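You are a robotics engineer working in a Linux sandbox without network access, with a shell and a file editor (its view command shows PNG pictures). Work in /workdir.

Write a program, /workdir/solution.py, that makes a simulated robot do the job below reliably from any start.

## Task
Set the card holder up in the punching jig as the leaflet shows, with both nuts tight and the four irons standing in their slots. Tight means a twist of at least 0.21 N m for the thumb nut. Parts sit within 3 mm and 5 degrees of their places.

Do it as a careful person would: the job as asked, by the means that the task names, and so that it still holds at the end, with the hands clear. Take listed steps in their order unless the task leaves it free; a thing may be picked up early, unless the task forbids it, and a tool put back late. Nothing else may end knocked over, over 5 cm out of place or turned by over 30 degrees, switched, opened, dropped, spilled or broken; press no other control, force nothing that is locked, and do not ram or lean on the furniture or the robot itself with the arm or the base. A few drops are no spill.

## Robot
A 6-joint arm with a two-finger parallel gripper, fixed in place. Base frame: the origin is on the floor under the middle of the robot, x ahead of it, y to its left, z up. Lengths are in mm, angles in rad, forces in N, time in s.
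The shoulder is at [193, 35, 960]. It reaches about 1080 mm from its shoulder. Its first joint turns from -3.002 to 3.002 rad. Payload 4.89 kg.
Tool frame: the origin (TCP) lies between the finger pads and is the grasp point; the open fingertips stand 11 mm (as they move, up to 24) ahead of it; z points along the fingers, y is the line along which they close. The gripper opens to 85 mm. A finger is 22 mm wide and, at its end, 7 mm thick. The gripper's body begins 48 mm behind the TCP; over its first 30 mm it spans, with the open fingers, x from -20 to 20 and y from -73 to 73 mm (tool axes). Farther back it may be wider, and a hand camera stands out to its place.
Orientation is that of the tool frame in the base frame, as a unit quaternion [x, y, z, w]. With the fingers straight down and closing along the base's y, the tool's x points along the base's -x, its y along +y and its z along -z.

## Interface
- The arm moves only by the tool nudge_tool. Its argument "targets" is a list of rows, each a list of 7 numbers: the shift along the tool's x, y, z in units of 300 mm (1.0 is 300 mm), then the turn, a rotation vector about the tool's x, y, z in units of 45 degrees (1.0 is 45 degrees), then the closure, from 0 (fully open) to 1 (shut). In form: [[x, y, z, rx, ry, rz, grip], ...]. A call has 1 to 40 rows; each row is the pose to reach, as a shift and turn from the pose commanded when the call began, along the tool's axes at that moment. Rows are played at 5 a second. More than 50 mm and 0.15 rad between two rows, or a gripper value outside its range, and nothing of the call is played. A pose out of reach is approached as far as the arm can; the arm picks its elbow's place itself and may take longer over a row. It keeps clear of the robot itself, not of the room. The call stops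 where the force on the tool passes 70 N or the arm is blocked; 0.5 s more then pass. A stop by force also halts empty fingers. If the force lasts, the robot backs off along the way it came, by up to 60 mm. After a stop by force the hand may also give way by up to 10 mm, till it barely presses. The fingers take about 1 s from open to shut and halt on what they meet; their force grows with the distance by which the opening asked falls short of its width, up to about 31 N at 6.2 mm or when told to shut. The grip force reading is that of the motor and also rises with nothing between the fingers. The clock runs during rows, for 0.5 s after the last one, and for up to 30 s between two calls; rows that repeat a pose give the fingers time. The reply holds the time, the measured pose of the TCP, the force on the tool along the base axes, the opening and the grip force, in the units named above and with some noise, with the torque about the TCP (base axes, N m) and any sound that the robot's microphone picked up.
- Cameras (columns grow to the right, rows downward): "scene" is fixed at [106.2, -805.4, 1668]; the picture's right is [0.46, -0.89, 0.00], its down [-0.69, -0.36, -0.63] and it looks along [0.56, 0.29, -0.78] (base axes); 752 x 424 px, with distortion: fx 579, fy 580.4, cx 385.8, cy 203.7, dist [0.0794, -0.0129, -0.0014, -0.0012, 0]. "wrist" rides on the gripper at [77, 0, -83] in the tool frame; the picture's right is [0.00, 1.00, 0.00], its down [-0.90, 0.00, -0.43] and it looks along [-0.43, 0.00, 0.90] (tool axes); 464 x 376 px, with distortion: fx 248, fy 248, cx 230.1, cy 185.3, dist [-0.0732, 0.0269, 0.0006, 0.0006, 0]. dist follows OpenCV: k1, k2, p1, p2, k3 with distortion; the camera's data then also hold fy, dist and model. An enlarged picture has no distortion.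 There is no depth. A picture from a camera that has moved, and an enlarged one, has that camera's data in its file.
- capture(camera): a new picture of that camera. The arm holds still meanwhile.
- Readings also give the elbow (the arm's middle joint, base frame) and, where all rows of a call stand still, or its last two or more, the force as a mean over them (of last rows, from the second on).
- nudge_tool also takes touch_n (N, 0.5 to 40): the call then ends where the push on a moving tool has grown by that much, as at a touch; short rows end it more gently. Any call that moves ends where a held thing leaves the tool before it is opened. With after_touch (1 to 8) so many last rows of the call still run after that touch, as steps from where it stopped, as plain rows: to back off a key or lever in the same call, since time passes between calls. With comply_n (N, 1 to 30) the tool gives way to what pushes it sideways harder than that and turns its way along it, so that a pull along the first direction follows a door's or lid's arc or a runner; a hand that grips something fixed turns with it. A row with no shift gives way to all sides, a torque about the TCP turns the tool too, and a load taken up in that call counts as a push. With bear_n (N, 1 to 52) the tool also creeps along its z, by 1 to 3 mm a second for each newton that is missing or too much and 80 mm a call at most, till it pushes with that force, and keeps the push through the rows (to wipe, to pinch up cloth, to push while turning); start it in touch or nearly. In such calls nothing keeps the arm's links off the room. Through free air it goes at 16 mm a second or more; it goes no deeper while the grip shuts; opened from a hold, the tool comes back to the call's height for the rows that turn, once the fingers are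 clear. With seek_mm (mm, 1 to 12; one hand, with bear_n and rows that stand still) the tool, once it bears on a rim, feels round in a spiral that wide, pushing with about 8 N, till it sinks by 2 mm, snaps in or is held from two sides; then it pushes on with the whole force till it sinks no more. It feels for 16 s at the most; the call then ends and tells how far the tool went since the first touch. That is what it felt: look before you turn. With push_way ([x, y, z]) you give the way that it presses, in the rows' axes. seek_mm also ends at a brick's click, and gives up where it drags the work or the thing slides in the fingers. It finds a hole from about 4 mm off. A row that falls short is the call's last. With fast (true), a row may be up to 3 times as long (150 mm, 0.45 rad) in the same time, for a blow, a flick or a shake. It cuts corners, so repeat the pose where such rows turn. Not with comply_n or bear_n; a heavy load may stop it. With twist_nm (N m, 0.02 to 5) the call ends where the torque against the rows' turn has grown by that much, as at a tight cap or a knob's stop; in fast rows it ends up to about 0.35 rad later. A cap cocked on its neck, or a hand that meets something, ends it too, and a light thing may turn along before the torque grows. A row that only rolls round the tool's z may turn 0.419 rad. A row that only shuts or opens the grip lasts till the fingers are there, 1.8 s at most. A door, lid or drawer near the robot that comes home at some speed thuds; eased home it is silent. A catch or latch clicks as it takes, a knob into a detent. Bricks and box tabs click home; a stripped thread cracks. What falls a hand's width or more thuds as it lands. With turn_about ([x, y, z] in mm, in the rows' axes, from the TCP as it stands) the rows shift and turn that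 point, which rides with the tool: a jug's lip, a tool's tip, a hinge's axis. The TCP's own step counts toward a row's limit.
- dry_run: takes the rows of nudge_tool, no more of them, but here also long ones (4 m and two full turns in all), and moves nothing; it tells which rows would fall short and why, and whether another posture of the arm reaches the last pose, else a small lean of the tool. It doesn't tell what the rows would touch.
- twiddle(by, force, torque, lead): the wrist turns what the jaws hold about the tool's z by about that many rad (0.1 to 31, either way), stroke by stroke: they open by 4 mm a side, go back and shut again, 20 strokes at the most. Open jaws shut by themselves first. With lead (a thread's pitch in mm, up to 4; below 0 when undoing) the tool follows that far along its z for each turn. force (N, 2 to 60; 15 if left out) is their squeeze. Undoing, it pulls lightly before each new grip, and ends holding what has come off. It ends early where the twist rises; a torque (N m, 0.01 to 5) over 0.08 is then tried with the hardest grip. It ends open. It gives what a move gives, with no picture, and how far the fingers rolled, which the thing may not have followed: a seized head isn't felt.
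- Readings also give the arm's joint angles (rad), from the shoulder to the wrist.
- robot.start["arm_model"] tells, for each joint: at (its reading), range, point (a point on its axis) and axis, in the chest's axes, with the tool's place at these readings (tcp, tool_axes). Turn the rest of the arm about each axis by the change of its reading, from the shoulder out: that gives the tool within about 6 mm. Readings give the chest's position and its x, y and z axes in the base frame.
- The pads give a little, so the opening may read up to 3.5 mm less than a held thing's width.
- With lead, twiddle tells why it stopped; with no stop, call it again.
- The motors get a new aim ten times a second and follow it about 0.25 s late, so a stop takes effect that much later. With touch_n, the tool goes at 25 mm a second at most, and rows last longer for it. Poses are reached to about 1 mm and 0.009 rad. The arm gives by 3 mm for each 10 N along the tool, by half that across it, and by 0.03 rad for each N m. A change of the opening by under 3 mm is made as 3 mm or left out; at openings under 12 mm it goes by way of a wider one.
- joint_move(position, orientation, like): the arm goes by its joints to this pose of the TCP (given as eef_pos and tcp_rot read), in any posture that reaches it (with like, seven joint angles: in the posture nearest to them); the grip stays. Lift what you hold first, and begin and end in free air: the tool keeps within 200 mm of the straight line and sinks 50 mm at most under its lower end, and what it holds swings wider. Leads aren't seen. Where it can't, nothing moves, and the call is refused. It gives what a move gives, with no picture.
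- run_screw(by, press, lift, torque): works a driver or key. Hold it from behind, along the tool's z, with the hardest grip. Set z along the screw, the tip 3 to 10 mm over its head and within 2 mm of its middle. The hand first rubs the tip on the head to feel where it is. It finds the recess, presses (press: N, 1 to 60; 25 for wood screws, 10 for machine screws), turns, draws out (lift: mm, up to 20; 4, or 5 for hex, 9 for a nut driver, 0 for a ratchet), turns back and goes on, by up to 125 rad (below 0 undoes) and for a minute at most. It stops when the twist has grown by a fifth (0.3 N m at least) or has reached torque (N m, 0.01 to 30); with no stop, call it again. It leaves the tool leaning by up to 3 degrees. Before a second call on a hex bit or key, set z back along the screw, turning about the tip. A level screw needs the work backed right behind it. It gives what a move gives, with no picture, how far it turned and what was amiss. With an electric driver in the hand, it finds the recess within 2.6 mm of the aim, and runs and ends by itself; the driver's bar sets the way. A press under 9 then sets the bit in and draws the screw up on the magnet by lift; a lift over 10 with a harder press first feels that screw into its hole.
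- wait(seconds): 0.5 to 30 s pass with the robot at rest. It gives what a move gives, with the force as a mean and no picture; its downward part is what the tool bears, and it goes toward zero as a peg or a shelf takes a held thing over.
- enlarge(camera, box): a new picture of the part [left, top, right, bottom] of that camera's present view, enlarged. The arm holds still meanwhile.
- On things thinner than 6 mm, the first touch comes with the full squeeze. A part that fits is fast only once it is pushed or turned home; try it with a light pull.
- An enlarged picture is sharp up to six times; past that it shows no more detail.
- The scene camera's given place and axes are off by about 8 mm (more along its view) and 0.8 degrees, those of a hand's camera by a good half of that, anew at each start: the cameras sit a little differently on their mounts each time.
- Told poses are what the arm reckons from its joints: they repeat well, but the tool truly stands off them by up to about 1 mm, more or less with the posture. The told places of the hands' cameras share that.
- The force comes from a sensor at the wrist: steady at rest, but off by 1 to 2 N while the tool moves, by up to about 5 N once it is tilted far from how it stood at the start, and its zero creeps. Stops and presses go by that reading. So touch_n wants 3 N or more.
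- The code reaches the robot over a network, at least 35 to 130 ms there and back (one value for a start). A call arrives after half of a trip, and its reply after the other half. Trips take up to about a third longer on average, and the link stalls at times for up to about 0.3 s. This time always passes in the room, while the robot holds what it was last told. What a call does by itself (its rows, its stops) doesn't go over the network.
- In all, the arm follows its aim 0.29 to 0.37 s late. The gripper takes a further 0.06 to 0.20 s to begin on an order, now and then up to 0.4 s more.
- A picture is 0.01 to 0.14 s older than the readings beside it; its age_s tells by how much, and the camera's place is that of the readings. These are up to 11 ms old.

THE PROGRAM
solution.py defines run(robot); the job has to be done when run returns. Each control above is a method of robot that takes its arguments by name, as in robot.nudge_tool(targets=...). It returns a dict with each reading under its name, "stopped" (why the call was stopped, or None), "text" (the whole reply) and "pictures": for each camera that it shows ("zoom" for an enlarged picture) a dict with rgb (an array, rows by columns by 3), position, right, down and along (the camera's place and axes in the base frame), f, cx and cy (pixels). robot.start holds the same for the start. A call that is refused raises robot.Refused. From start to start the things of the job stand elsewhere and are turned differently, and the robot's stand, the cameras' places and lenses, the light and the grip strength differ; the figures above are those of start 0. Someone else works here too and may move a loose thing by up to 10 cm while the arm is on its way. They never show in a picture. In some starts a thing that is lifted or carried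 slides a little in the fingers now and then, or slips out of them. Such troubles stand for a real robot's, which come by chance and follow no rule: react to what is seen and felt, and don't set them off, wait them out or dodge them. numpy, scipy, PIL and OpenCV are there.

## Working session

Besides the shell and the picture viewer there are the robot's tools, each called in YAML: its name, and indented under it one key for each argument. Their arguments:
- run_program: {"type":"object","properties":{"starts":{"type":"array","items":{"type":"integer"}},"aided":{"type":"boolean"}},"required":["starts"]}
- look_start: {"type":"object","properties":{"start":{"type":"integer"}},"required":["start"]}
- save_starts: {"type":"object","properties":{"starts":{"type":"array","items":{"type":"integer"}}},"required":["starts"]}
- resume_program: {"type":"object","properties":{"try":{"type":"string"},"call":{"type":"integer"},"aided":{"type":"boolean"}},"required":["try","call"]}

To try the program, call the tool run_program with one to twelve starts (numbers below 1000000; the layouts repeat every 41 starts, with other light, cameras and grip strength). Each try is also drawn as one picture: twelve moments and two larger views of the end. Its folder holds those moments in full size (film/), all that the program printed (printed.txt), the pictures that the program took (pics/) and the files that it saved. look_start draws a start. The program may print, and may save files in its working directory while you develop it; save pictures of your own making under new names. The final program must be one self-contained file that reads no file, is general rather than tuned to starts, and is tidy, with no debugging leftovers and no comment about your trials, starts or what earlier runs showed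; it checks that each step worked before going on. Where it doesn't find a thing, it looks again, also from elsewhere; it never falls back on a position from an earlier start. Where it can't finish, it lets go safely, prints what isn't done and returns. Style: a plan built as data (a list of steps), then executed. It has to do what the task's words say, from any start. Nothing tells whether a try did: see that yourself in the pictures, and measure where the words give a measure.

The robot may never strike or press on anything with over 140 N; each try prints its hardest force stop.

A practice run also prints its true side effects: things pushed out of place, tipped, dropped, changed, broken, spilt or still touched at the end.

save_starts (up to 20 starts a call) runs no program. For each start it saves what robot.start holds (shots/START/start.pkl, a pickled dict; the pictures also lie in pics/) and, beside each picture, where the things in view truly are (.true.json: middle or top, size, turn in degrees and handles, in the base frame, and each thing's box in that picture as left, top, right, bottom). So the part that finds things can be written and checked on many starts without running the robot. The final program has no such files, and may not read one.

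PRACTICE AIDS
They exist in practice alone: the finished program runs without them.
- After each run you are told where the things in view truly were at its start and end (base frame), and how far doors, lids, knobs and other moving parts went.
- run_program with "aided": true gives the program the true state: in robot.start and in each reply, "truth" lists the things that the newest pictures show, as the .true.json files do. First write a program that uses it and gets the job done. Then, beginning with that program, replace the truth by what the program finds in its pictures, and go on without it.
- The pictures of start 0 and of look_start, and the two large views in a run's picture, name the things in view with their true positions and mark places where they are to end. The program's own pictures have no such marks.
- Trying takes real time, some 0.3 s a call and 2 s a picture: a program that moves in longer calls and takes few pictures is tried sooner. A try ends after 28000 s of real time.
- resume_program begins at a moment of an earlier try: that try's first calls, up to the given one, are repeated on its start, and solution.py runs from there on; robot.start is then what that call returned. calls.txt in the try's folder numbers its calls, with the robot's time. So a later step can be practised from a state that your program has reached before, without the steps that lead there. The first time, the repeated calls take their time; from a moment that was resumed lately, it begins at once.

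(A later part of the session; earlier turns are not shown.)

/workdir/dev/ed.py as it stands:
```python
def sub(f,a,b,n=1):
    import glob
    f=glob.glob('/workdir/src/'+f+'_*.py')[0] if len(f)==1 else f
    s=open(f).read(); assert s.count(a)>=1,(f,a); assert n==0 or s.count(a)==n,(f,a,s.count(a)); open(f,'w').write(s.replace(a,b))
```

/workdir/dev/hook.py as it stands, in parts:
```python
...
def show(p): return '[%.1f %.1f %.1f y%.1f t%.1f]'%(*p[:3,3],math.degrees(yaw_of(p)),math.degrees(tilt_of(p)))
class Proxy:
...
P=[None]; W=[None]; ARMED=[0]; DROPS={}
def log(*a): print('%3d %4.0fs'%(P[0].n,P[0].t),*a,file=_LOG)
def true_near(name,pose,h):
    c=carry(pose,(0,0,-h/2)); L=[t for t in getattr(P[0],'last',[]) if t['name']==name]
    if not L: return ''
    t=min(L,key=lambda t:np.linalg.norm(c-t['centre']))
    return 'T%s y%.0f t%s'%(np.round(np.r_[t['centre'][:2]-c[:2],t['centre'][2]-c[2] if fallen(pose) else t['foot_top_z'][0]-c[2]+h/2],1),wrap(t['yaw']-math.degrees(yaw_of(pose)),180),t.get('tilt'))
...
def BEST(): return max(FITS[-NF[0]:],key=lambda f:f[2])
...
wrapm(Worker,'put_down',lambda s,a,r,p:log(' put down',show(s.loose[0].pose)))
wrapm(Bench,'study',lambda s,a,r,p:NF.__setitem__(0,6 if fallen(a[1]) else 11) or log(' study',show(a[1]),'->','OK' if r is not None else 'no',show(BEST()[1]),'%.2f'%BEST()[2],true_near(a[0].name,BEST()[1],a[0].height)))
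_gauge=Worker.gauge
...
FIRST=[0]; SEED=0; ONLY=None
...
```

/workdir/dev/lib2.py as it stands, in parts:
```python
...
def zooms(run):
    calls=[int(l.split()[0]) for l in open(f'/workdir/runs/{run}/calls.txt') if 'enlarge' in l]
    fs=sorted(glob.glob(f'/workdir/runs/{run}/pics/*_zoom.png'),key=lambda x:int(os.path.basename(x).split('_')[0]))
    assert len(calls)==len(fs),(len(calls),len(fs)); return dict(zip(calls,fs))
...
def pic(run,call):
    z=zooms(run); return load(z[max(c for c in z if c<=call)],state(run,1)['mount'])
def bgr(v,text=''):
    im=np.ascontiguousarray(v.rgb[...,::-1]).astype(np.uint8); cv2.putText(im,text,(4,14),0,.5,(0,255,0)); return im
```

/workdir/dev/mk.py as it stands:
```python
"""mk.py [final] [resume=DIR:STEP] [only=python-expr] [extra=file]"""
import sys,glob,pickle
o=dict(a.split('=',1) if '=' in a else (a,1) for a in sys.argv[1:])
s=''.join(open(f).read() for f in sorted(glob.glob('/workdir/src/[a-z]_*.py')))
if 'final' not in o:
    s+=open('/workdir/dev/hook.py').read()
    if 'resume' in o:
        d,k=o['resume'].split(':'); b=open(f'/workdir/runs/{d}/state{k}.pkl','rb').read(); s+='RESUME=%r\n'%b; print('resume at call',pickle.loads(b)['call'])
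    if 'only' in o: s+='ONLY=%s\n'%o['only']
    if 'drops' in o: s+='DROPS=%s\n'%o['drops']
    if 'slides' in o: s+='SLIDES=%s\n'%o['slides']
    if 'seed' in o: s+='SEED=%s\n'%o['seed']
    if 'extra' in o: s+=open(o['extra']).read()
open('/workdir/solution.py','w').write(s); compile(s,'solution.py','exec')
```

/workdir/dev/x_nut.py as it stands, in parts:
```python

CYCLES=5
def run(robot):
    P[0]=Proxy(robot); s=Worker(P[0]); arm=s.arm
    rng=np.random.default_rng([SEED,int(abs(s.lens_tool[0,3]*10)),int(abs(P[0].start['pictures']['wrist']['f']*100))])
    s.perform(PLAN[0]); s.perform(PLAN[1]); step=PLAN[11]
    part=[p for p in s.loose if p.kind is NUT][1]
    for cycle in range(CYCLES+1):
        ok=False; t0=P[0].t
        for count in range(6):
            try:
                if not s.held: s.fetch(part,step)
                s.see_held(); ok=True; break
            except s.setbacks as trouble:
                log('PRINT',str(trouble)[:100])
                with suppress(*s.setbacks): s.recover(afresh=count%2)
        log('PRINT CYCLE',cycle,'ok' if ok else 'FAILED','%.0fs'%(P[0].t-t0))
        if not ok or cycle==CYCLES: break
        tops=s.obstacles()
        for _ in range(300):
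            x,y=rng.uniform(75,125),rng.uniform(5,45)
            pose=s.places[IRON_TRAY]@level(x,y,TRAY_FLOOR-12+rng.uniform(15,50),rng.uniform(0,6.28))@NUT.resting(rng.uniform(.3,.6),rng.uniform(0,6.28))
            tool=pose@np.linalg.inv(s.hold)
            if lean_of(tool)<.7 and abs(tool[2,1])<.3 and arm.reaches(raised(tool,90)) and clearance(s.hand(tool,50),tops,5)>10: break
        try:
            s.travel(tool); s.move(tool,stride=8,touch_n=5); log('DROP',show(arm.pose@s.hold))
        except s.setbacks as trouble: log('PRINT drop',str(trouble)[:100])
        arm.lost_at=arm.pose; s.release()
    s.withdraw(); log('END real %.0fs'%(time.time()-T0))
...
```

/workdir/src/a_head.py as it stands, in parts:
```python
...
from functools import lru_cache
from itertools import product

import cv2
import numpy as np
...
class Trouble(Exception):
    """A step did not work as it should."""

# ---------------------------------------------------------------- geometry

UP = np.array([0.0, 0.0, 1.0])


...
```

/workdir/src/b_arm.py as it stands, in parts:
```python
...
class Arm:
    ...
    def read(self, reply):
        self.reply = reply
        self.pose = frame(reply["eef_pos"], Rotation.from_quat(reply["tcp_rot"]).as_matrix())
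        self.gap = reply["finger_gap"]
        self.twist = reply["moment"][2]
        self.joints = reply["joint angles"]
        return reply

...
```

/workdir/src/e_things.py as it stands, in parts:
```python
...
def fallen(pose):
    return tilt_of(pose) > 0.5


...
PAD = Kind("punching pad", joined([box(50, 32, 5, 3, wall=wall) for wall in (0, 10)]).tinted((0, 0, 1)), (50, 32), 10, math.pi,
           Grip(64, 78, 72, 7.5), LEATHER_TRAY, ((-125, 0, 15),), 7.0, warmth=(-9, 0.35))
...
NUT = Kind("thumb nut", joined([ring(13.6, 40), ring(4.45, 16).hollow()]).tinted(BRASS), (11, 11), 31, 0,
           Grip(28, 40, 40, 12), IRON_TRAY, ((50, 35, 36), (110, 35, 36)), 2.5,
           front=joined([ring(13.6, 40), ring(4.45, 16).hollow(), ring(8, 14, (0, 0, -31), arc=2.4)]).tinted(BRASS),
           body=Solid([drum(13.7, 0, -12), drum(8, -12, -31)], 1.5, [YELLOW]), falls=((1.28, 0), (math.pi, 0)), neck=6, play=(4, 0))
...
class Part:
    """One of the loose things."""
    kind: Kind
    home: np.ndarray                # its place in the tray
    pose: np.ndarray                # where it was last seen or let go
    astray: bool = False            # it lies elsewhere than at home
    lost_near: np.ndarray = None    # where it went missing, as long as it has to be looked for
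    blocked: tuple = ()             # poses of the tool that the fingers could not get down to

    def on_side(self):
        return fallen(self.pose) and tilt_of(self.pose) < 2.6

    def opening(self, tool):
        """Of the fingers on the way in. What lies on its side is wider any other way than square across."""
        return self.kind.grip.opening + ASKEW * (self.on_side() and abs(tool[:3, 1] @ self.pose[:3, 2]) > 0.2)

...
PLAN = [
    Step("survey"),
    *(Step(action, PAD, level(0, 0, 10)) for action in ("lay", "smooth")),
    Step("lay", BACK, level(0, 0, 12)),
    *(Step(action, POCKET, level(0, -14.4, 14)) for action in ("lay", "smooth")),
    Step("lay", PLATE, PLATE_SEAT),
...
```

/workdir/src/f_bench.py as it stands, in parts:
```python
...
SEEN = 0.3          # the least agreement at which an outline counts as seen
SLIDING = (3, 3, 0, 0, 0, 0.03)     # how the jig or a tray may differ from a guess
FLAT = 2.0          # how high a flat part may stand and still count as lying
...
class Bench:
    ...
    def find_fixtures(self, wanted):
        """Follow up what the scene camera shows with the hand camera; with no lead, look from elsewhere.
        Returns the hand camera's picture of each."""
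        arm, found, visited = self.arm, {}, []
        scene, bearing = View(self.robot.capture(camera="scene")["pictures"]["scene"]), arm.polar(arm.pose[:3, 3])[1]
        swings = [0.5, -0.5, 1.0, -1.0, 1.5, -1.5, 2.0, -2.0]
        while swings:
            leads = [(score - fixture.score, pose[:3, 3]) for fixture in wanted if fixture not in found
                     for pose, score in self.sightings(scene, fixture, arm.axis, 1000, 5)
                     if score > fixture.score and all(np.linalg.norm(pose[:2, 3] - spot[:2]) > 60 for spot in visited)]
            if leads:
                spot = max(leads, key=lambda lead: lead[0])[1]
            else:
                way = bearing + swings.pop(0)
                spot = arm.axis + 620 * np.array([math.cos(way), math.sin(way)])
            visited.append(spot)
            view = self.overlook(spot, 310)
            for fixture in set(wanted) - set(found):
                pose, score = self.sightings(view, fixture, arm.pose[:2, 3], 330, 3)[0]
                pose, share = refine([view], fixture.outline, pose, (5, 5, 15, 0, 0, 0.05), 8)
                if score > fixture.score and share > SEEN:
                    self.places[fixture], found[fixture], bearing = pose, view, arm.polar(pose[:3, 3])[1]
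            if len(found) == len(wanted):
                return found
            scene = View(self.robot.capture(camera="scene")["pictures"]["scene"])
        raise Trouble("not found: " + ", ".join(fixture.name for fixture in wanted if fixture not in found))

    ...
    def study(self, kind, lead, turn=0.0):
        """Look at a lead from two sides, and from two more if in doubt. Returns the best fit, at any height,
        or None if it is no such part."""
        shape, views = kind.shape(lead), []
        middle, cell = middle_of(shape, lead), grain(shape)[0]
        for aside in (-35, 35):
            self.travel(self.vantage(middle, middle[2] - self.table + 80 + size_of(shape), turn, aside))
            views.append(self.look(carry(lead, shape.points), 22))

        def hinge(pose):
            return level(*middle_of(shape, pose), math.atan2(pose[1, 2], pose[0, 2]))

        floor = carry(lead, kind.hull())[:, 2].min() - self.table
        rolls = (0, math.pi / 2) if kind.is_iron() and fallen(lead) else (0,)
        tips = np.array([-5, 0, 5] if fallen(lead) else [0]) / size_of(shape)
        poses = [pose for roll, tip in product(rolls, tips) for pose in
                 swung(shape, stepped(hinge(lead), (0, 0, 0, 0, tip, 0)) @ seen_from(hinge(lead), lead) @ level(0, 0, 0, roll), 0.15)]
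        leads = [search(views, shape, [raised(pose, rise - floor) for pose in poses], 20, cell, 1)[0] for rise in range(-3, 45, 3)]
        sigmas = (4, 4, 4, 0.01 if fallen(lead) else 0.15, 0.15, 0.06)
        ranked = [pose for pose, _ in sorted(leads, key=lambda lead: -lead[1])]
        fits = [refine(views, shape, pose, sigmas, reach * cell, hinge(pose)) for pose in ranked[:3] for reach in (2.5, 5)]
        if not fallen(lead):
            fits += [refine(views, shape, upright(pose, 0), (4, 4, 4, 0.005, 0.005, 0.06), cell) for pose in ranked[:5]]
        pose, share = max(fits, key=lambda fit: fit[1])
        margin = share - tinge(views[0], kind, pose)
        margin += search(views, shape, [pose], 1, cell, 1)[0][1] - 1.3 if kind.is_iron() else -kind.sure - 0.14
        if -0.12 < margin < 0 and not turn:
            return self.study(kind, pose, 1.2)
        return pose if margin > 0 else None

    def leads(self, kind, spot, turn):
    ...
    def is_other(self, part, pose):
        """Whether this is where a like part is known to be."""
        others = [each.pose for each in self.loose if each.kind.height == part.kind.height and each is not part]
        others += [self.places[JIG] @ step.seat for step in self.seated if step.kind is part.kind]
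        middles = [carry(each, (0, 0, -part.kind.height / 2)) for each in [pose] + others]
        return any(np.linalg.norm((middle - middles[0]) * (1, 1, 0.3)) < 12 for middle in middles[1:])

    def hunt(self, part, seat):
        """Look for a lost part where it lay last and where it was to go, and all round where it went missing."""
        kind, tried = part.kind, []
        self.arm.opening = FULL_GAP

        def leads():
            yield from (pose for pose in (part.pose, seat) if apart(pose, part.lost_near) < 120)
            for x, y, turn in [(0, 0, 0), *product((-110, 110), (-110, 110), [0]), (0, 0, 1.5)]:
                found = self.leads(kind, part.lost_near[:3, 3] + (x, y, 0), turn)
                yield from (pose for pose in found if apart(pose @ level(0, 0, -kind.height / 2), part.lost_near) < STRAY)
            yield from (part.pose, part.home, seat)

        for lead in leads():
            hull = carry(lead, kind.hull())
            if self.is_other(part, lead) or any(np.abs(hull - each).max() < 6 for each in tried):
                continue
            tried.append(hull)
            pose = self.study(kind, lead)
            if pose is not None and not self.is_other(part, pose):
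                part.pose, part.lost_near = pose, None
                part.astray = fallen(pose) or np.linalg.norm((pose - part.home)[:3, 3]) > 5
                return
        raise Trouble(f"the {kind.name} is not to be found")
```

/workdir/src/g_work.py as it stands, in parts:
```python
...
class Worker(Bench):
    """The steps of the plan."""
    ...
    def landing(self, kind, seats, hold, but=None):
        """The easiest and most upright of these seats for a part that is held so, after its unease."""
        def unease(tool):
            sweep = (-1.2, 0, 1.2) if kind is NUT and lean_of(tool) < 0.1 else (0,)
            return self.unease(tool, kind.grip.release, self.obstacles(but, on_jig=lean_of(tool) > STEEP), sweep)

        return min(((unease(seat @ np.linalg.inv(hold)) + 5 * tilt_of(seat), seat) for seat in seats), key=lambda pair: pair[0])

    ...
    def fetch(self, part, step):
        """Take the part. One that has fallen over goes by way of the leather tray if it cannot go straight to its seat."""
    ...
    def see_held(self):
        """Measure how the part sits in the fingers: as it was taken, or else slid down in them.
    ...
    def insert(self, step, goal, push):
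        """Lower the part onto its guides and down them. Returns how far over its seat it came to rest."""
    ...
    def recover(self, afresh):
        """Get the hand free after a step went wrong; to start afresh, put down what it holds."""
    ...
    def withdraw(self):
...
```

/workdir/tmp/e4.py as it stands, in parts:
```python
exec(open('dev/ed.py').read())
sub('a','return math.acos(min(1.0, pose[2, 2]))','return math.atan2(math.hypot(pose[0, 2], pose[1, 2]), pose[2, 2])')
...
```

```bash
cd /workdir && sed -i 's/^        arm.lost_at=arm.pose; s.release()/        arm.lost_at=arm.pose\n        with suppress(*s.setbacks): s.release()/; s/^CYCLES=5/CYCLES=4/' dev/x_nut.py && tail -12 dev/x_nut.py | head -5 && python3 dev/mk.py extra=dev/x_nut.py seed=2
```

```text
            s.travel(tool); s.move(tool,stride=8,touch_n=5); log('DROP',show(arm.pose@s.hold))
        except s.setbacks as trouble: log('PRINT drop',str(trouble)[:100])
        arm.lost_at=arm.pose
        with suppress(*s.setbacks): s.release()
    s.withdraw(); log('END real %.0fs'%(time.time()-T0))
```

run_program:
  starts: [269,291,307,313,316]
  aided: true

```text
start 269: the program ran to its end; ended at 600 s after 371 calls; force stops 0; side effects: none; picture: runs/056_start269/film.png
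truly, at the start (base frame, mm): punching jig middle [820.0, -313.0, 775.0], turned 157.0 degrees; punching pad middle [750.0, 147.0, 760.0], turned -95.0 degrees; tan back panel middle [735.0, 23.0, 764.0], turned -99.0 degrees; brown pocket panel middle [720.0, -101.0, 764.0], turned -94.0 degrees; clear guide plate middle [715.0, -513.0, 779.0], turned -93.0 degrees; fibre washer middle [643.0, -463.0, 765.0], turned -93.0 degrees; fibre washer middle [640.0, -513.0, 765.0], turned -93.0 degrees; narrow stitching iron middle [628.0, -653.0, 807.0], turned -93.0 degrees; narrow stitching iron middle [633.0, -563.0, 807.0], turned -93.0 degrees; wide stitching iron middle [625.0, -698.0, 807.0], turned -93.0 degrees; wide stitching iron middle [630.0, -608.0, 807.0], turned -93.0 degrees; thumb nut middle [713.0, -633.0, 770.0], turned -93.0 degrees; thumb nut middle [709.0, -693.0, 770.0], turned -93.0 degrees
truly, at the end (base frame, mm): punching jig middle [820.0, -313.0, 775.0], turned 157.0 degrees; punching pad middle [820.0, -314.0, 769.0], turned 157.0 degrees; tan back panel middle [735.0, 23.0, 764.0], turned -99.0 degrees; brown pocket panel middle [720.0, -101.0, 764.0], turned -94.0 degrees; clear guide plate middle [715.0, -513.0, 779.0], turned -93.0 degrees; fibre washer middle [643.0, -463.0, 765.0], turned -93.0 degrees; fibre washer middle [640.0, -513.0, 765.0], turned -93.0 degrees; narrow stitching iron middle [627.0, -653.0, 807.0], turned -93.0 degrees; narrow stitching iron middle [633.0, -563.0, 807.0], turned -93.0 degrees; wide stitching iron middle [625.0, -698.0, 807.0], turned -93.0 degrees; wide stitching iron middle [630.0, -608.0, 807.0], turned -93.0 degrees; thumb nut middle [713.0, -633.0, 770.0], turned -93.0 degrees; thumb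 nut middle [748.0, 147.0, 770.0], turned -68.0 degrees; leather tray middle [735.0, 23.0, 756.0], turned -97.0 degrees; double-sided tape roll middle [991.0, 156.0, 758.0], turned -90.0 degrees; lining cloth middle [1052.0, 44.0, 756.0], its own corners [[890.0, 226.0, 750.0], [861.0, 70.0, 750.0], [1122.0, -138.0, 751.0], [1217.0, 65.0, 756.0]], 100% lying open

start 291: the program ran to its end; ended at 873 s after 735 calls; force stops 0; side effects: none; picture: runs/056_start291/film.png
truly, at the start (base frame, mm): punching jig middle [640.0, -359.0, 775.0], turned -8.0 degrees; punching pad middle [629.0, 50.0, 760.0], turned -85.0 degrees; tan back panel middle [635.0, -75.0, 764.0], turned -89.0 degrees; brown pocket panel middle [642.0, -200.0, 764.0], turned -84.0 degrees; clear guide plate middle [614.0, -593.0, 779.0], turned -91.0 degrees; fibre washer middle [540.0, -546.0, 765.0], turned -91.0 degrees; fibre washer middle [539.0, -596.0, 765.0], turned -91.0 degrees; narrow stitching iron middle [532.0, -736.0, 807.0], turned -91.0 degrees; narrow stitching iron middle [534.0, -646.0, 807.0], turned -91.0 degrees; wide stitching iron middle [531.0, -781.0, 807.0], turned -91.0 degrees; wide stitching iron middle [533.0, -691.0, 807.0], turned -91.0 degrees; thumb nut middle [616.0, -713.0, 770.0], turned -91.0 degrees; thumb nut middle [615.0, -773.0, 770.0], turned -91.0 degrees; leather tray middle [635.0, -75.0, 756.0], turned -87.0 degrees
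truly, at the end (base frame, mm): punching jig middle [640.0, -359.0, 775.0], turned -9.0 degrees; punching pad middle [639.0, -359.0, 769.0], turned -9.0 degrees; tan back panel middle [635.0, -75.0, 764.0], turned -89.0 degrees; brown pocket panel middle [642.0, -200.0, 764.0], turned -84.0 degrees; clear guide plate middle [614.0, -593.0, 779.0], turned -91.0 degrees; fibre washer middle [540.0, -546.0, 765.0], turned -91.0 degrees; fibre washer middle [539.0, -596.0, 765.0], turned -91.0 degrees; narrow stitching iron middle [532.0, -736.0, 807.0], turned -91.0 degrees; narrow stitching iron middle [534.0, -646.0, 807.0], turned -91.0 degrees; wide stitching iron middle [531.0, -781.0, 807.0], turned -91.0 degrees; wide stitching iron middle [533.0, -691.0, 807.0], turned -91.0 degrees; thumb nut middle [616.0, -713.0, 770.0], turned -91.0 degrees; thumb nut middle [560.0, -775.0, 767.0], turned 129.0 degrees; tape backing scrap middle [938.0, -451.0, 750.0], its own corners [[922.0, -449.0, 750.0], [923.0, -458.0, 750.0], [952.0, -453.0, 750.0], [950.0, -446.0, 750.0]], 100% lying open; pencil middle [974.0, -438.0, 754.0], turned -176.0 degrees; leather card holder middle [956.0, -232.0, 751.0], turned -69.0 degrees

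start 307: the program ran to its end; ended at 548 s after 322 calls; force stops 0; side effects: none; picture: runs/056_start307/film.png
truly, at the start (base frame, mm): punching jig middle [771.0, -258.0, 775.0], turned 10.0 degrees; punching pad middle [696.0, 215.0, 760.0], turned -88.0 degrees; tan back panel middle [696.0, 90.0, 764.0], turned -92.0 degrees; brown pocket panel middle [697.0, -35.0, 764.0], turned -87.0 degrees; clear guide plate middle [655.0, -473.0, 779.0], turned -92.0 degrees; fibre washer middle [582.0, -426.0, 765.0], turned -92.0 degrees; fibre washer middle [580.0, -476.0, 765.0], turned -92.0 degrees; narrow stitching iron middle [572.0, -616.0, 807.0], turned -92.0 degrees; narrow stitching iron middle [575.0, -526.0, 807.0], turned -92.0 degrees; wide stitching iron middle [571.0, -661.0, 807.0], turned -92.0 degrees; wide stitching iron middle [573.0, -571.0, 807.0], turned -92.0 degrees; thumb nut middle [657.0, -593.0, 770.0], turned -92.0 degrees; thumb nut middle [655.0, -653.0, 770.0], turned -92.0 degrees
truly, at the end (base frame, mm): punching jig middle [771.0, -258.0, 775.0], turned 10.0 degrees; punching pad middle [771.0, -258.0, 769.0], turned -171.0 degrees; tan back panel middle [697.0, 90.0, 764.0], turned -92.0 degrees; brown pocket panel middle [697.0, -35.0, 764.0], turned -87.0 degrees; clear guide plate middle [655.0, -473.0, 779.0], turned -92.0 degrees; fibre washer middle [582.0, -426.0, 765.0], turned -92.0 degrees; fibre washer middle [580.0, -476.0, 765.0], turned -92.0 degrees; narrow stitching iron middle [572.0, -616.0, 807.0], turned -92.0 degrees; narrow stitching iron middle [575.0, -526.0, 807.0], turned -92.0 degrees; wide stitching iron middle [571.0, -661.0, 807.0], turned -92.0 degrees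; wide stitching iron middle [573.0, -571.0, 807.0], turned -92.0 degrees; thumb nut middle [657.0, -593.0, 770.0], turned -92.0 degrees; thumb nut middle [693.0, 215.0, 770.0], turned -170.0 degrees; leather tray middle [696.0, 90.0, 756.0], turned -90.0 degrees; double-sided tape roll middle [941.0, 206.0, 758.0], turned -90.0 degrees; lining cloth middle [1002.0, 94.0, 756.0], its own corners [[840.0, 276.0, 750.0], [811.0, 120.0, 750.0], [1072.0, -88.0, 751.0], [1167.0, 115.0, 756.0]], 100% lying open
lay the punching pad: the arm stopped: stopped in row 9: the held thing left the tool; the commanded pose is now the measured one

start 313: the program ran to its end; ended at 699 s after 584 calls; force stops 0; side effects: none; picture: runs/056_start313/film.png
truly, at the start (base frame, mm): punching jig middle [632.0, 282.0, 775.0], turned 54.0 degrees; punching pad middle [249.0, 622.0, 760.0], turned -34.0 degrees; tan back panel middle [351.0, 549.0, 764.0], turned -38.0 degrees; brown pocket panel middle [452.0, 475.0, 764.0], turned -33.0 degrees; clear guide plate middle [721.0, 136.0, 779.0], turned -46.0 degrees; fibre washer middle [636.0, 117.0, 765.0], turned -46.0 degrees; fibre washer middle [670.0, 81.0, 765.0], turned -46.0 degrees; narrow stitching iron middle [764.0, -23.0, 807.0], turned -46.0 degrees; narrow stitching iron middle [702.0, 42.0, 807.0], turned -46.0 degrees; wide stitching iron middle [795.0, -56.0, 807.0], turned -46.0 degrees; wide stitching iron middle [733.0, 9.0, 807.0], turned -46.0 degrees; thumb nut middle [807.0, 53.0, 770.0], turned -46.0 degrees; thumb nut middle [849.0, 10.0, 770.0], turned -46.0 degrees; iron tray middle [747.0, 65.0, 765.0], turned -46.0 degrees
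truly, at the end (base frame, mm): punching jig middle [632.0, 282.0, 775.0], turned 54.0 degrees; punching pad middle [632.0, 281.0, 769.0], turned -127.0 degrees; tan back panel middle [351.0, 549.0, 764.0], turned -38.0 degrees; brown pocket panel middle [452.0, 475.0, 764.0], turned -33.0 degrees; clear guide plate middle [721.0, 136.0, 779.0], turned -46.0 degrees; fibre washer middle [635.0, 117.0, 765.0], turned -46.0 degrees; fibre washer middle [670.0, 81.0, 765.0], turned -46.0 degrees; narrow stitching iron middle [764.0, -23.0, 807.0], turned -46.0 degrees; narrow stitching iron middle [702.0, 42.0, 807.0], turned -46.0 degrees; wide stitching iron middle [795.0, -56.0, 807.0], turned -46.0 degrees; wide stitching iron middle [733.0, 9.0, 807.0], turned -46.0 degrees; thumb nut middle [807.0, 53.0, 770.0], turned -46.0 degrees; thumb nut middle [830.0, 67.0, 770.0], turned 138.0 degrees; tape backing scrap middle [876.0, 450.0, 750.0], its own corners [[863.0, 440.0, 750.0], [870.0, 436.0, 750.0], [887.0, 459.0, 750.0], [881.0, 463.0, 750.0]], 100% lying open; pencil middle [892.0, 486.0, 754.0], turned -131.0 degrees; leather card holder middle [734.0, 618.0, 751.0], turned -24.0 degrees

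start 316: the program ran to its end; ended at 943 s after 693 calls; force stops 0; side effects: none; picture: runs/056_start316/film.png
truly, at the start (base frame, mm): punching jig middle [677.0, -297.0, 775.0], turned -3.0 degrees; punching pad middle [603.0, 183.0, 760.0], turned -77.0 degrees; tan back panel middle [626.0, 61.0, 764.0], turned -81.0 degrees; brown pocket panel middle [649.0, -62.0, 764.0], turned -76.0 degrees; clear guide plate middle [620.0, -460.0, 779.0], turned -90.0 degrees; fibre washer middle [545.0, -415.0, 765.0], turned -90.0 degrees; fibre washer middle [545.0, -465.0, 765.0], turned -90.0 degrees; narrow stitching iron middle [541.0, -605.0, 807.0], turned -90.0 degrees; narrow stitching iron middle [541.0, -515.0, 807.0], turned -90.0 degrees; wide stitching iron middle [541.0, -650.0, 807.0], turned -90.0 degrees; wide stitching iron middle [541.0, -560.0, 807.0], turned -90.0 degrees; thumb nut middle [625.0, -580.0, 770.0], turned -90.0 degrees; thumb nut middle [625.0, -640.0, 770.0], turned -90.0 degrees; leather tray middle [626.0, 61.0, 756.0], turned -79.0 degrees; double-sided tape roll middle [891.0, 206.0, 758.0], turned -90.0 degrees
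truly, at the end (base frame, mm): punching jig middle [677.0, -297.0, 775.0], turned -3.0 degrees; punching pad middle [676.0, -297.0, 769.0], turned -3.0 degrees; tan back panel middle [626.0, 60.0, 764.0], turned -81.0 degrees; brown pocket panel middle [649.0, -62.0, 764.0], turned -76.0 degrees; clear guide plate middle [620.0, -460.0, 779.0], turned -90.0 degrees; fibre washer middle [545.0, -415.0, 765.0], turned -90.0 degrees; fibre washer middle [545.0, -465.0, 765.0], turned -90.0 degrees; narrow stitching iron middle [541.0, -605.0, 807.0], turned -90.0 degrees; narrow stitching iron middle [541.0, -515.0, 807.0], turned -90.0 degrees; wide stitching iron middle [541.0, -650.0, 807.0], turned -90.0 degrees; wide stitching iron middle [541.0, -560.0, 807.0], turned -90.0 degrees; thumb nut middle [625.0, -579.0, 770.0], turned -85.0 degrees; thumb nut middle [645.0, -607.0, 767.0], turned 53.0 degrees; tape backing scrap middle [938.0, -351.0, 750.0], its own corners [[922.0, -349.0, 750.0], [923.0, -358.0, 750.0], [952.0, -353.0, 750.0], [950.0, -346.0, 750.0]], 100% lying open; pencil middle [974.0, -338.0, 754.0], turned -176.0 degrees; mallet middle [931.0, -446.0, 757.0], turned -177.0 degrees
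```

```bash
cd /workdir; for r in runs/056_*; do echo == $r; grep -E "PRINT|DROP|STOP|SOUND|NOT FOUND" $r/log.txt | grep -v "picked gap" | cut -c1-120; done; for r in 291 313 316; do echo == $r; tac runs/056_start$r/log.txt | sed '/DROP/q' | tac | grep -v "leads *$" | head -16 | cut -c1-160; done
```

```text
== runs/056_start269
 70  111s PRINT CYCLE 0 ok 17s
 74  117s DROP [689.0 -701.2 835.8 y-87.9 t18.6]
102  146s  PRINT plan tilt 3.13 -> 1.75 open 40 lean 1.05 room 7.3 off-axis 1
135  208s  PRINT plan tilt 1.20 -> 0.00 open 40 lean 0.60 room 29.1 off-axis 0
165  256s PRINT CYCLE 1 ok 136s
170  268s DROP [686.3 -675.9 833.0 y167.4 t31.7]
189  291s  PRINT plan tilt 1.20 -> 1.20 open 51 lean 0.45 room 13.4 off-axis 69
220  345s  PRINT plan tilt 1.56 -> 0.00 open 40 lean 0.90 room 63.5 off-axis 0
251  401s PRINT CYCLE 2 ok 129s
257  414s DROP [693.3 -673.6 831.9 y-78.4 t20.1]
273  430s  PRINT plan tilt 1.26 -> 1.26 open 40 lean 0.60 room 3.3 off-axis 0
295  474s  PRINT plan tilt 1.23 -> 0.00 open 40 lean 0.60 room 28.5 off-axis 0
328  527s PRINT CYCLE 3 ok 110s
334  541s DROP [688.6 -665.2 803.0 y-156.4 t22.6]
361  577s PRINT CYCLE 4 ok 33s
== runs/056_start291
 67  107s PRINT CYCLE 0 ok 18s
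 71  113s DROP [615.8 -759.3 835.0 y-69.0 t18.0]
101  145s  PRINT plan tilt 1.29 -> 1.29 open 40 lean 0.45 room 11.3 off-axis 0
143  216s  PRINT plan tilt 1.22 -> 0.00 open 40 lean 0.60 room 28.0 off-axis 0
173  264s PRINT CYCLE 1 ok 148s
179  280s DROP [589.6 -775.5 801.9 y-159.5 t18.9]
205  315s PRINT CYCLE 2 ok 33s
209  324s DROP [593.3 -774.4 829.1 y-2.2 t17.9]
287  403s PRINT the thumb nut is not to be found
374  492s PRINT the thumb nut is not to be found
470  593s PRINT the thumb nut is not to be found
559  685s PRINT the thumb nut is not to be found
645  776s PRINT the thumb nut is not to be found
732  868s PRINT the thumb nut is not to be found
734  872s PRINT CYCLE 3 FAILED 545s
== runs/056_start307
 50   86s    STOP nudge_tool stopped in row 9: the held thing left the tool; the commanded pose is  [768.3, 20.8, 830.6]
 50   86s PRINT lay the punching pad: the arm stopped: stopped in row 9: the held thing left the tool; the commanded pos
101  161s PRINT CYCLE 0 ok 17s
105  170s DROP [637.5 -660.4 819.9 y3.0 t18.3]
122  196s PRINT CYCLE 1 ok 23s
126  203s DROP [626.7 -659.8 834.4 y168.9 t19.2]
147  236s PRINT CYCLE 2 ok 30s
151  243s DROP [646.4 -663.3 816.1 y-162.2 t24.0]
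175  272s  PRINT plan tilt 1.31 -> 1.31 open 51 lean 0.30 room 7.1 off-axis 75
200  322s  PRINT plan tilt 1.32 -> 0.00 open 40 lean 0.75 room 32.8 off-axis 0
233  383s PRINT CYCLE 3 ok 137s
239  400s DROP [659.0 -663.0 812.4 y77.7 t22.3]
259  426s  PRINT plan tilt 1.29 -> 1.29 open 51 lean 0.15 room 5.2 off-axis 56
283  478s  PRINT plan tilt 1.29 -> 0.00 open 40 lean 0.60 room 26.6 off-axis 0
313  531s PRINT CYCLE 4 ok 128s
== runs/056_start313
 63  109s    STOP nudge_tool stopped in row 5: the held thing left the tool; the commanded pose is  [850.5, 9.1, 830.6]
 63  109s PRINT the arm stopped: stopped in row 5: the held thing left the tool; the commanded pose is now the measu
 82  135s PRINT CYCLE 0 ok 42s
 86  143s DROP [850.0 12.1 832.8 y-128.7 t17.7]
174  244s PRINT the thumb nut is not to be found
259  338s PRINT the thumb nut is not to be found
344  433s PRINT the thumb nut is not to be found
422  518s PRINT the thumb nut is not to be found
495  597s PRINT the thumb nut is not to be found
581  693s PRINT the thumb nut is not to be found
583  697s PRINT CYCLE 1 FAILED 551s
== runs/056_start316
 62  101s PRINT CYCLE 0 ok 16s
 66  108s DROP [601.3 -654.4 835.1 y14.5 t25.9]
 87  132s  PRINT plan tilt 1.30 -> 1.30 open 51 lean 0.00 room 2.5 off-axis 75
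109  177s  PRINT plan tilt 1.57 -> 0.00 open 40 lean 0.90 room 28.4 off-axis 0
140  235s PRINT CYCLE 1 ok 123s
145  248s DROP [632.6 -624.2 822.3 y25.4 t21.8]
159  264s  PRINT plan tilt 1.30 -> 1.30 open 51 lean 0.30 room 5.4 off-axis 74
183  311s  PRINT plan tilt 1.29 -> 0.00 open 40 lean 0.60 room 35.0 off-axis 0
189  328s    STOP nudge_tool stopped in row 5: the held thing left the tool; the commanded pose is  [601.5, 167.5, 820.8
189  328s PRINT the arm stopped: stopped in row 5: the held thing left the tool; the commanded pose is now the measu
197  340s  PRINT plan tilt 1.34 -> 0.00 open 40 lean 0.75 room 21.9 off-axis 0
228  396s PRINT CYCLE 2 ok 144s
234  410s DROP [626.9 -602.0 827.3 y-109.1 t24.0]
308  494s PRINT the thumb nut is not to be found
387  584s PRINT the thumb nut is not to be found
465  674s PRINT the thumb nut is not to be found
541  764s PRINT the thumb nut is not to be found
613  847s PRINT the thumb nut is not to be found
690  938s PRINT the thumb nut is not to be found
692  942s PRINT CYCLE 3 FAILED 528s
== 291
209  324s DROP [593.3 -774.4 829.1 y-2.2 t17.9]
217  334s  study [586.6 -783.9 786.3 y6.7 t0.3] -> no [562.1 -766.8 785.3 y11.1 t22.2] 0.19 T[ 3.6 -6.9 -6.4] y-62 t72
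223  338s  leads 614,-712,t0 560,-774,t73 621,-717,t180 560,-774,t73 626,-714,t73
236  353s  study [548.6 -785.3 771.0 y39.8 t73.7] -> no [550.0 -785.6 768.0 y40.8 t73.4] 0.31 T[-1.2  0.9  3.4] y88 t72
236  353s  study [549.5 -784.6 774.0 y44.7 t73.3] -> no [550.0 -785.6 768.0 y40.8 t73.4] 0.31 T[-1.2  0.9  3.4] y88 t72
243  362s  study [611.9 -716.5 774.0 y10.3 t73.3] -> no [610.5 -711.6 787.1 y2.8 t50.6] 0.30 T[-6.5 -1.8 -7.3] y86 t0
250  368s  leads 559,-775,t73
256  372s  leads 613,-712,t0
262  376s  leads 559,-774,t73
268  380s  leads 615,-711,t0 615,-720,t180 559,-774,t73 617,-724,t73
274  385s  leads 614,-714,t0 560,-775,t73 560,-775,t73 623,-712,t180 627,-713,t73
281  395s  study [611.2 -777.1 785.5 y-91.4 t0.0] -> no [625.6 -779.0 824.0 y-87.0 t0.0] 0.12 T[ -9.6  66.  -38. ] y-4 t0
287  403s  study [690.6 -381.2 826.3 y81.5 t0.0] -> no [702.4 -384.1 771.5 y86.2 t15.0] 0.16 T[ -90.4 -329.8   14. ] y3 t0
287  403s PRINT the thumb nut is not to be found
297  416s  study [586.6 -783.9 786.3 y6.7 t0.3] -> no [565.6 -767.9 792.5 y11.1 t0.1] 0.15 T[ -5.6  -7.1 -12.5] y-62 t72
303  420s  leads 614,-713,t0 622,-717,t180 560,-774,t73 560,-774,t73 626,-715,t73
== 313
 86  143s DROP [850.0 12.1 832.8 y-128.7 t17.7]
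 94  155s  study [848.7 8.7 787.5 y-39.4 t2.1] -> no [855.3 24.2 819.2 y-34.9 t5.7] 0.08 T[-24.8  41.3 -33.3] y-7 t180
100  159s  leads 807,53,t0 830,67,t180 809,55,t180
112  175s  study [831.3 66.3 755.3 y-175.7 t179.0] -> no [830.9 67.4 755.2 y-168.8 t179.1] 0.52 T[-1.  -0.2 -0.7] y-53 t180
112  175s  study [830.3 67.0 758.8 y180.0 t180.0] -> no [830.9 67.4 755.2 y-168.8 t179.1] 0.52 T[-1.  -0.2 -0.7] y-53 t180
125  187s  leads 807,53,t0 830,67,t180 831,65,t73 819,55,t73
131  195s  study [817.5 70.4 775.3 y-20.6 t73.3] -> no [804.5 53.6 784.7 y-9.6 t49.8] 0.37 T[-9.2  1.2 -4.7] y-36 t0
143  210s  study [804.1 49.7 786.3 y32.1 t55.6] -> no [804.3 50.1 785.6 y33.8 t53.0] 0.49 T[-7.5 -4.1 -6.2] y-80 t0
143  210s  study [805.8 48.3 775.3 y27.5 t73.3] -> no [804.3 50.1 785.6 y33.8 t53.0] 0.49 T[-7.5 -4.1 -6.2] y-80 t0
155  220s  leads 832,66,t180 831,69,t0
162  230s  study [830.6 69.0 789.8 y0.0 t0.0] -> OK [808.6 52.7 786.4 y9.6 t0.1] 0.72 T[-1.6  0.3 -0.4] y-56 t0
168  235s  leads 808,51,t0 831,65,t180 806,58,t180
174  244s  study [677.4 317.4 827.6 y143.5 t0.0] -> no [684.3 324.5 783.4 y152.3 t8.5] 0.05 T[ 147.  -255.6    2.5] y-14 t180
174  244s PRINT the thumb nut is not to be found
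182  255s  study [848.7 8.7 787.5 y-39.4 t2.1] -> no [855.2 23.5 819.1 y-44.2 t10.3] 0.08 T[-22.8  42.2 -33.3] y2 t180
188  259s  leads 807,52,t0 830,67,t180 809,55,t180 828,64,t0
== 316
234  410s DROP [626.9 -602.0 827.3 y-109.1 t24.0]
242  418s  leads 624,-579,t0 624,-578,t0 625,-580,t180 628,-581,t180 646,-608,t73 632,-587,t73
248  425s  study [658.3 -615.7 774.5 y147.8 t73.3] -> no [657.5 -614.4 773.3 y150.9 t70.3] 0.42 T[ 0.2  0.3 -1.1] y82 t72
255  431s  leads 623,-581,t0 631,-579,t180 643,-608,t73
261  436s  leads 622,-578,t0 644,-607,t73 631,-591,t73
267  440s  leads 624,-579,t0 626,-582,t180 644,-607,t73 631,-586,t73
273  445s  leads 624,-578,t0 644,-606,t73 623,-584,t180 626,-591,t73
279  450s  leads 624,-580,t0 624,-581,t0 626,-575,t180 643,-608,t73 630,-575,t180 633,-574,t73
286  460s  study [620.5 -581.4 774.5 y30.9 t73.3] -> no [619.8 -579.0 788.9 y17.1 t42.1] 0.28 T[-4.9 -2.6 -7.3] y78 t0
293  472s  study [602.6 182.2 786.7 y1.9 t2.2] -> no [606.7 204.8 825.1 y1.9 t0.0] 0.01 T[  18.3 -783.8  -39.1] y-87 t0
302  486s  study [622.5 -642.4 786.0 y-92.2 t0.0] -> no [639.9 -634.3 821.6 y-88.0 t11.6] 0.10 T[  5.9  24.3 -45.9] y-39 t72
308  494s  study [730.8 -314.9 826.8 y86.9 t0.0] -> no [725.0 -321.1 777.9 y93.5 t25.7] 0.12 T[-102.3 -264.3    6.6] y1 t0
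308  494s PRINT the thumb nut is not to be found
316  501s  leads 624,-578,t0 624,-578,t0 625,-580,t180 628,-580,t180 646,-608,t73 632,-586,t73
322  509s  study [659.1 -614.2 774.5 y154.7 t73.3] -> no [658.0 -614.8 773.2 y151.2 t70.1] 0.36 T[-0.2  0.8 -1. ] y82 t72
329  515s  leads 623,-580,t0 631,-578,t180 643,-608,t73
```

```bash
cd /workdir && cat > dev/z14.py <<'E'
exec(open('/workdir/dev/lib2.py').read())
ims=[]
for a in sys.argv[1:]:
    run,c,n=a.split(':'); z=zooms(run); cs=[k for k in z if k<=int(c)][-int(n):]
    ims+=[cv2.resize(bgr(pic(run,k),run[-3:]+':%d'%k),(464,376)) for k in cs]
while len(ims)%4: ims.append(ims[0]*0)
cv2.imwrite('tmp/z1.png',np.vstack([np.hstack(ims[i:i+4]) for i in range(0,len(ims),4)]))
E
python3 dev/z14.py 056_start291:236:4 056_start313:112:4 056_start316:248:2 053_start258:98:2
```

```text
(no output)
```

View /workdir/tmp/z1.png

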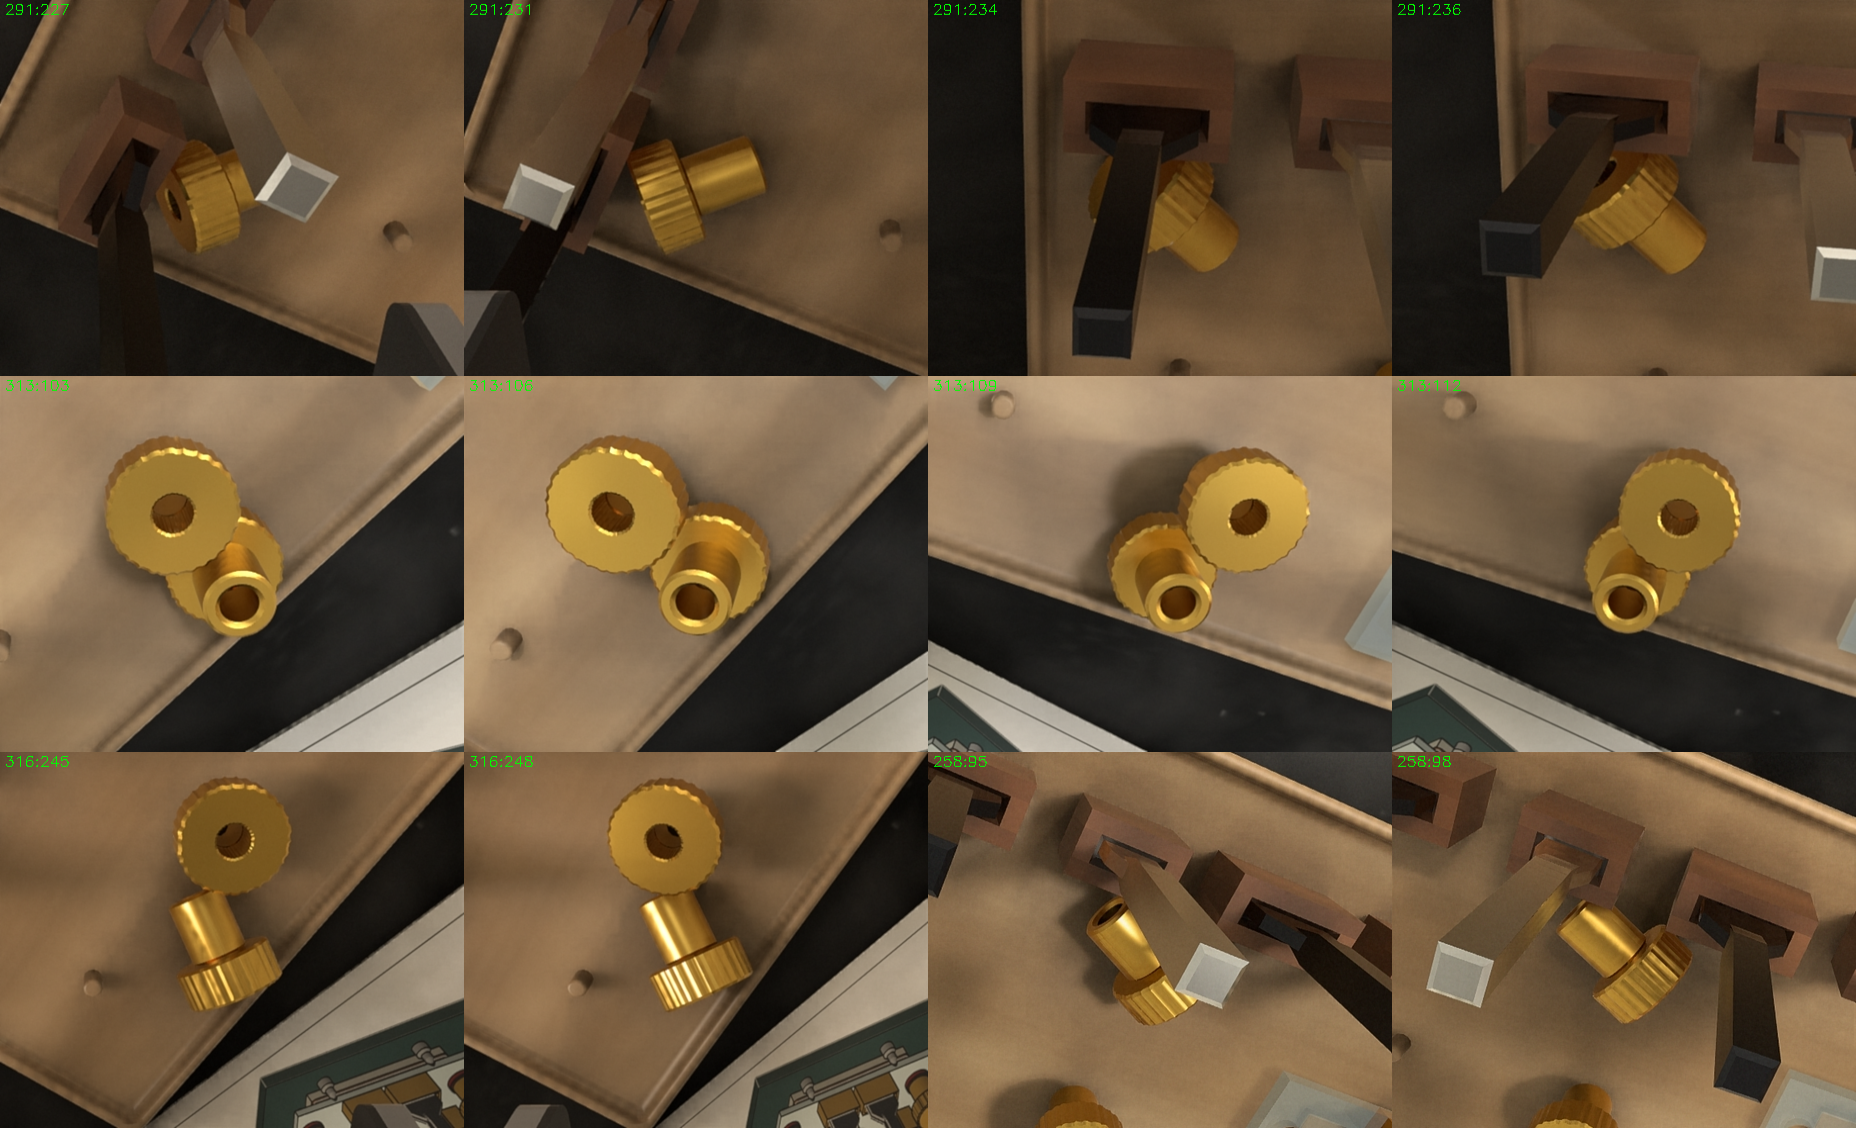

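```bash
cd /workdir && cat > tmp/e5.py <<'E'
exec(open('dev/ed.py').read())
sub('f','''        """Look at a lead from two sides, and from two more if in doubt. Returns the best fit, at any height,
        or None if it is no such part."""
''','''        """Look at a lead from two sides, and from two more if in doubt. Returns the best fit, at any height,
        after the margin by which it is surely such a part."""
''')
sub('f','''        if -0.12 < margin < 0 and not turn:
            return self.study(kind, pose, 1.2)
        return pose if margin > 0 else None
''','''        if -2 * DOUBT < margin < 0 and not turn:
            return max((margin, pose), self.study(kind, pose, 1.2), key=FIRST)
        return margin, pose
''')
sub('f','''        """Look for a lost part where it lay last and where it was to go, and all round where it went missing."""
        kind, tried = part.kind, []
''','''        """Look for a lost part where it lay last and where it was to go, and all round where it went missing.
        It may be half hidden: with no sure sighting the best one counts, the more readily the longer the hunt goes on."""
        part.hunts += 1
        kind, tried, best = part.kind, [], (-DOUBT * min(part.hunts, 3), None)
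''')
sub('f','''            pose = self.study(kind, lead)
            if pose is not None and not self.is_other(part, pose):
                part.pose, part.lost_near = pose, None
                part.astray = fallen(pose) or np.linalg.norm((pose - part.home)[:3, 3]) > 5
                return
        raise Trouble(f"the {kind.name} is not to be found")
''','''            sighting = self.study(kind, lead)
            if sighting[0] > best[0] and not self.is_other(part, sighting[1]):
                best = sighting
            if best[0] > 0:
                break
        if best[1] is None:
            raise Trouble(f"the {kind.name} is not to be found")
        part.pose, part.lost_near, part.hunts = best[1], None, 0
        part.astray = fallen(part.pose) or np.linalg.norm((part.pose - part.home)[:3, 3]) > 5
''')
sub('f','''SLIDING = (3, 3''','''DOUBT = 0.12        # by how much a doubtful sighting falls short of a sure one
SLIDING = (3, 3''')
sub('e','''    blocked: tuple = ()  ''','''    hunts: int = 0                  # how often it has been looked for since
    blocked: tuple = ()  ''')
sub('a','''from itertools import product
''','''from itertools import product
from operator import itemgetter
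''')
sub('a','''

# ---------------------------------------------------------------- geometry
''','''

BY_SCORE = itemgetter(0)    # for choosing among pairs of a score and a pose


# ---------------------------------------------------------------- geometry
''')
sub('f','key=FIRST','key=BY_SCORE')
sub('f','key=lambda lead: lead[0])','key=BY_SCORE)')
sub('g','key=lambda pair: pair[0]','key=BY_SCORE',0)
sub('dev/hook.py',"'->','OK' if r is not None else 'no',show(BEST()[1]),'%.2f'%BEST()[2],true_near(a[0].name,BEST()[1],a[0].height)","'->','OK' if r[0]>0 else 'no',show(r[1]),'margin %.2f'%r[0],true_near(a[0].name,r[1],a[0].height)")
E
python3 tmp/e5.py && grep -n "BY_SCORE" src/*.py | cut -c1-170 && cat > dev/x_lost.py <<'E'

def run(robot):
    P[0]=Proxy(robot); s=Worker(P[0]); arm=s.arm; step=PLAN[11]
    s.loose=[p for p in s.loose if p.kind is not PAD]; s.seated=[PLAN[1]]
    part=[p for p in s.loose if p.kind is NUT][1]; part.lost_near=arm.pose
    s.loose.remove(part); s.loose.insert(0,part); ok=False
    for count in range(8):
        try:
            if not s.held: s.fetch(part,step)
            s.see_held(); ok=True; break
        except s.setbacks as trouble:
            log('PRINT',str(trouble)[:100])
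            with suppress(*s.setbacks): s.recover(afresh=count%2)
    log('PRINT CYCLE','ok' if ok else 'FAILED'); s.withdraw()
E
sed -n '/^_bg=/,$p' dev/x_nut.py >> dev/x_lost.py; python3 dev/mk.py resume=056_start291:1 extra=dev/x_lost.py
```

```text
src/a_head.py:24:BY_SCORE = itemgetter(0)    # for choosing among pairs of a score and a pose
src/f_bench.py:155:                spot = max(leads, key=BY_SCORE)[1]
src/f_bench.py:302:            return max((margin, pose), self.study(kind, pose, 1.2), key=BY_SCORE)
src/g_work.py:46:        return min(((unease(seat @ np.linalg.inv(hold)) + 5 * tilt_of(seat), seat) for seat in seats), key=BY_SCORE)
src/g_work.py:73:                    best = min(best, (unease + landings[key][0], tool), key=BY_SCORE)
resume at call 32
```

resume_program:
  try: "056_start291"
  call: 211
  aided: true

```text
start 291: the program ran to its end; ended at 1002 s after 559 calls; force stops 0; side effects: none; picture: runs/057_start291/film.png
truly, at the start (base frame, mm): punching jig middle [640.0, -359.0, 775.0], turned -8.0 degrees; punching pad middle [629.0, 50.0, 760.0], turned -85.0 degrees; tan back panel middle [635.0, -75.0, 764.0], turned -89.0 degrees; brown pocket panel middle [642.0, -200.0, 764.0], turned -84.0 degrees; clear guide plate middle [614.0, -593.0, 779.0], turned -91.0 degrees; fibre washer middle [540.0, -546.0, 765.0], turned -91.0 degrees; fibre washer middle [539.0, -596.0, 765.0], turned -91.0 degrees; narrow stitching iron middle [532.0, -736.0, 807.0], turned -91.0 degrees; narrow stitching iron middle [534.0, -646.0, 807.0], turned -91.0 degrees; wide stitching iron middle [531.0, -781.0, 807.0], turned -91.0 degrees; wide stitching iron middle [533.0, -691.0, 807.0], turned -91.0 degrees; thumb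 nut middle [616.0, -713.0, 770.0], turned -91.0 degrees; thumb nut middle [615.0, -773.0, 770.0], turned -91.0 degrees; leather tray middle [635.0, -75.0, 756.0], turned -87.0 degrees
truly, at the end (base frame, mm): punching jig middle [640.0, -359.0, 775.0], turned -9.0 degrees; punching pad middle [639.0, -359.0, 769.0], turned -9.0 degrees; tan back panel middle [635.0, -75.0, 764.0], turned -89.0 degrees; brown pocket panel middle [642.0, -200.0, 764.0], turned -84.0 degrees; clear guide plate middle [613.0, -592.0, 779.0], turned -92.0 degrees; fibre washer middle [540.0, -545.0, 765.0], turned -92.0 degrees; fibre washer middle [538.0, -595.0, 765.0], turned -92.0 degrees; narrow stitching iron middle [528.0, -737.0, 808.0], turned -91.0 degrees; narrow stitching iron middle [532.0, -645.0, 807.0], turned -92.0 degrees; wide stitching iron middle [527.0, -780.0, 807.0], turned -92.0 degrees; wide stitching iron middle [531.0, -690.0, 807.0], turned -92.0 degrees; thumb nut middle [615.0, -712.0, 770.0], turned -92.0 degrees; thumb nut middle [627.0, 49.0, 770.0], turned 128.0 degrees; leather tray middle [635.0, -75.0, 756.0], turned -87.0 degrees; double-sided tape roll middle [891.0, 106.0, 758.0], turned -90.0 degrees; lining cloth middle [952.0, -6.0, 756.0], its own corners [[790.0, 176.0, 750.0], [761.0, 20.0, 750.0], [1022.0, -188.0, 751.0], [1117.0, 15.0, 756.0]], 100% lying open
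```

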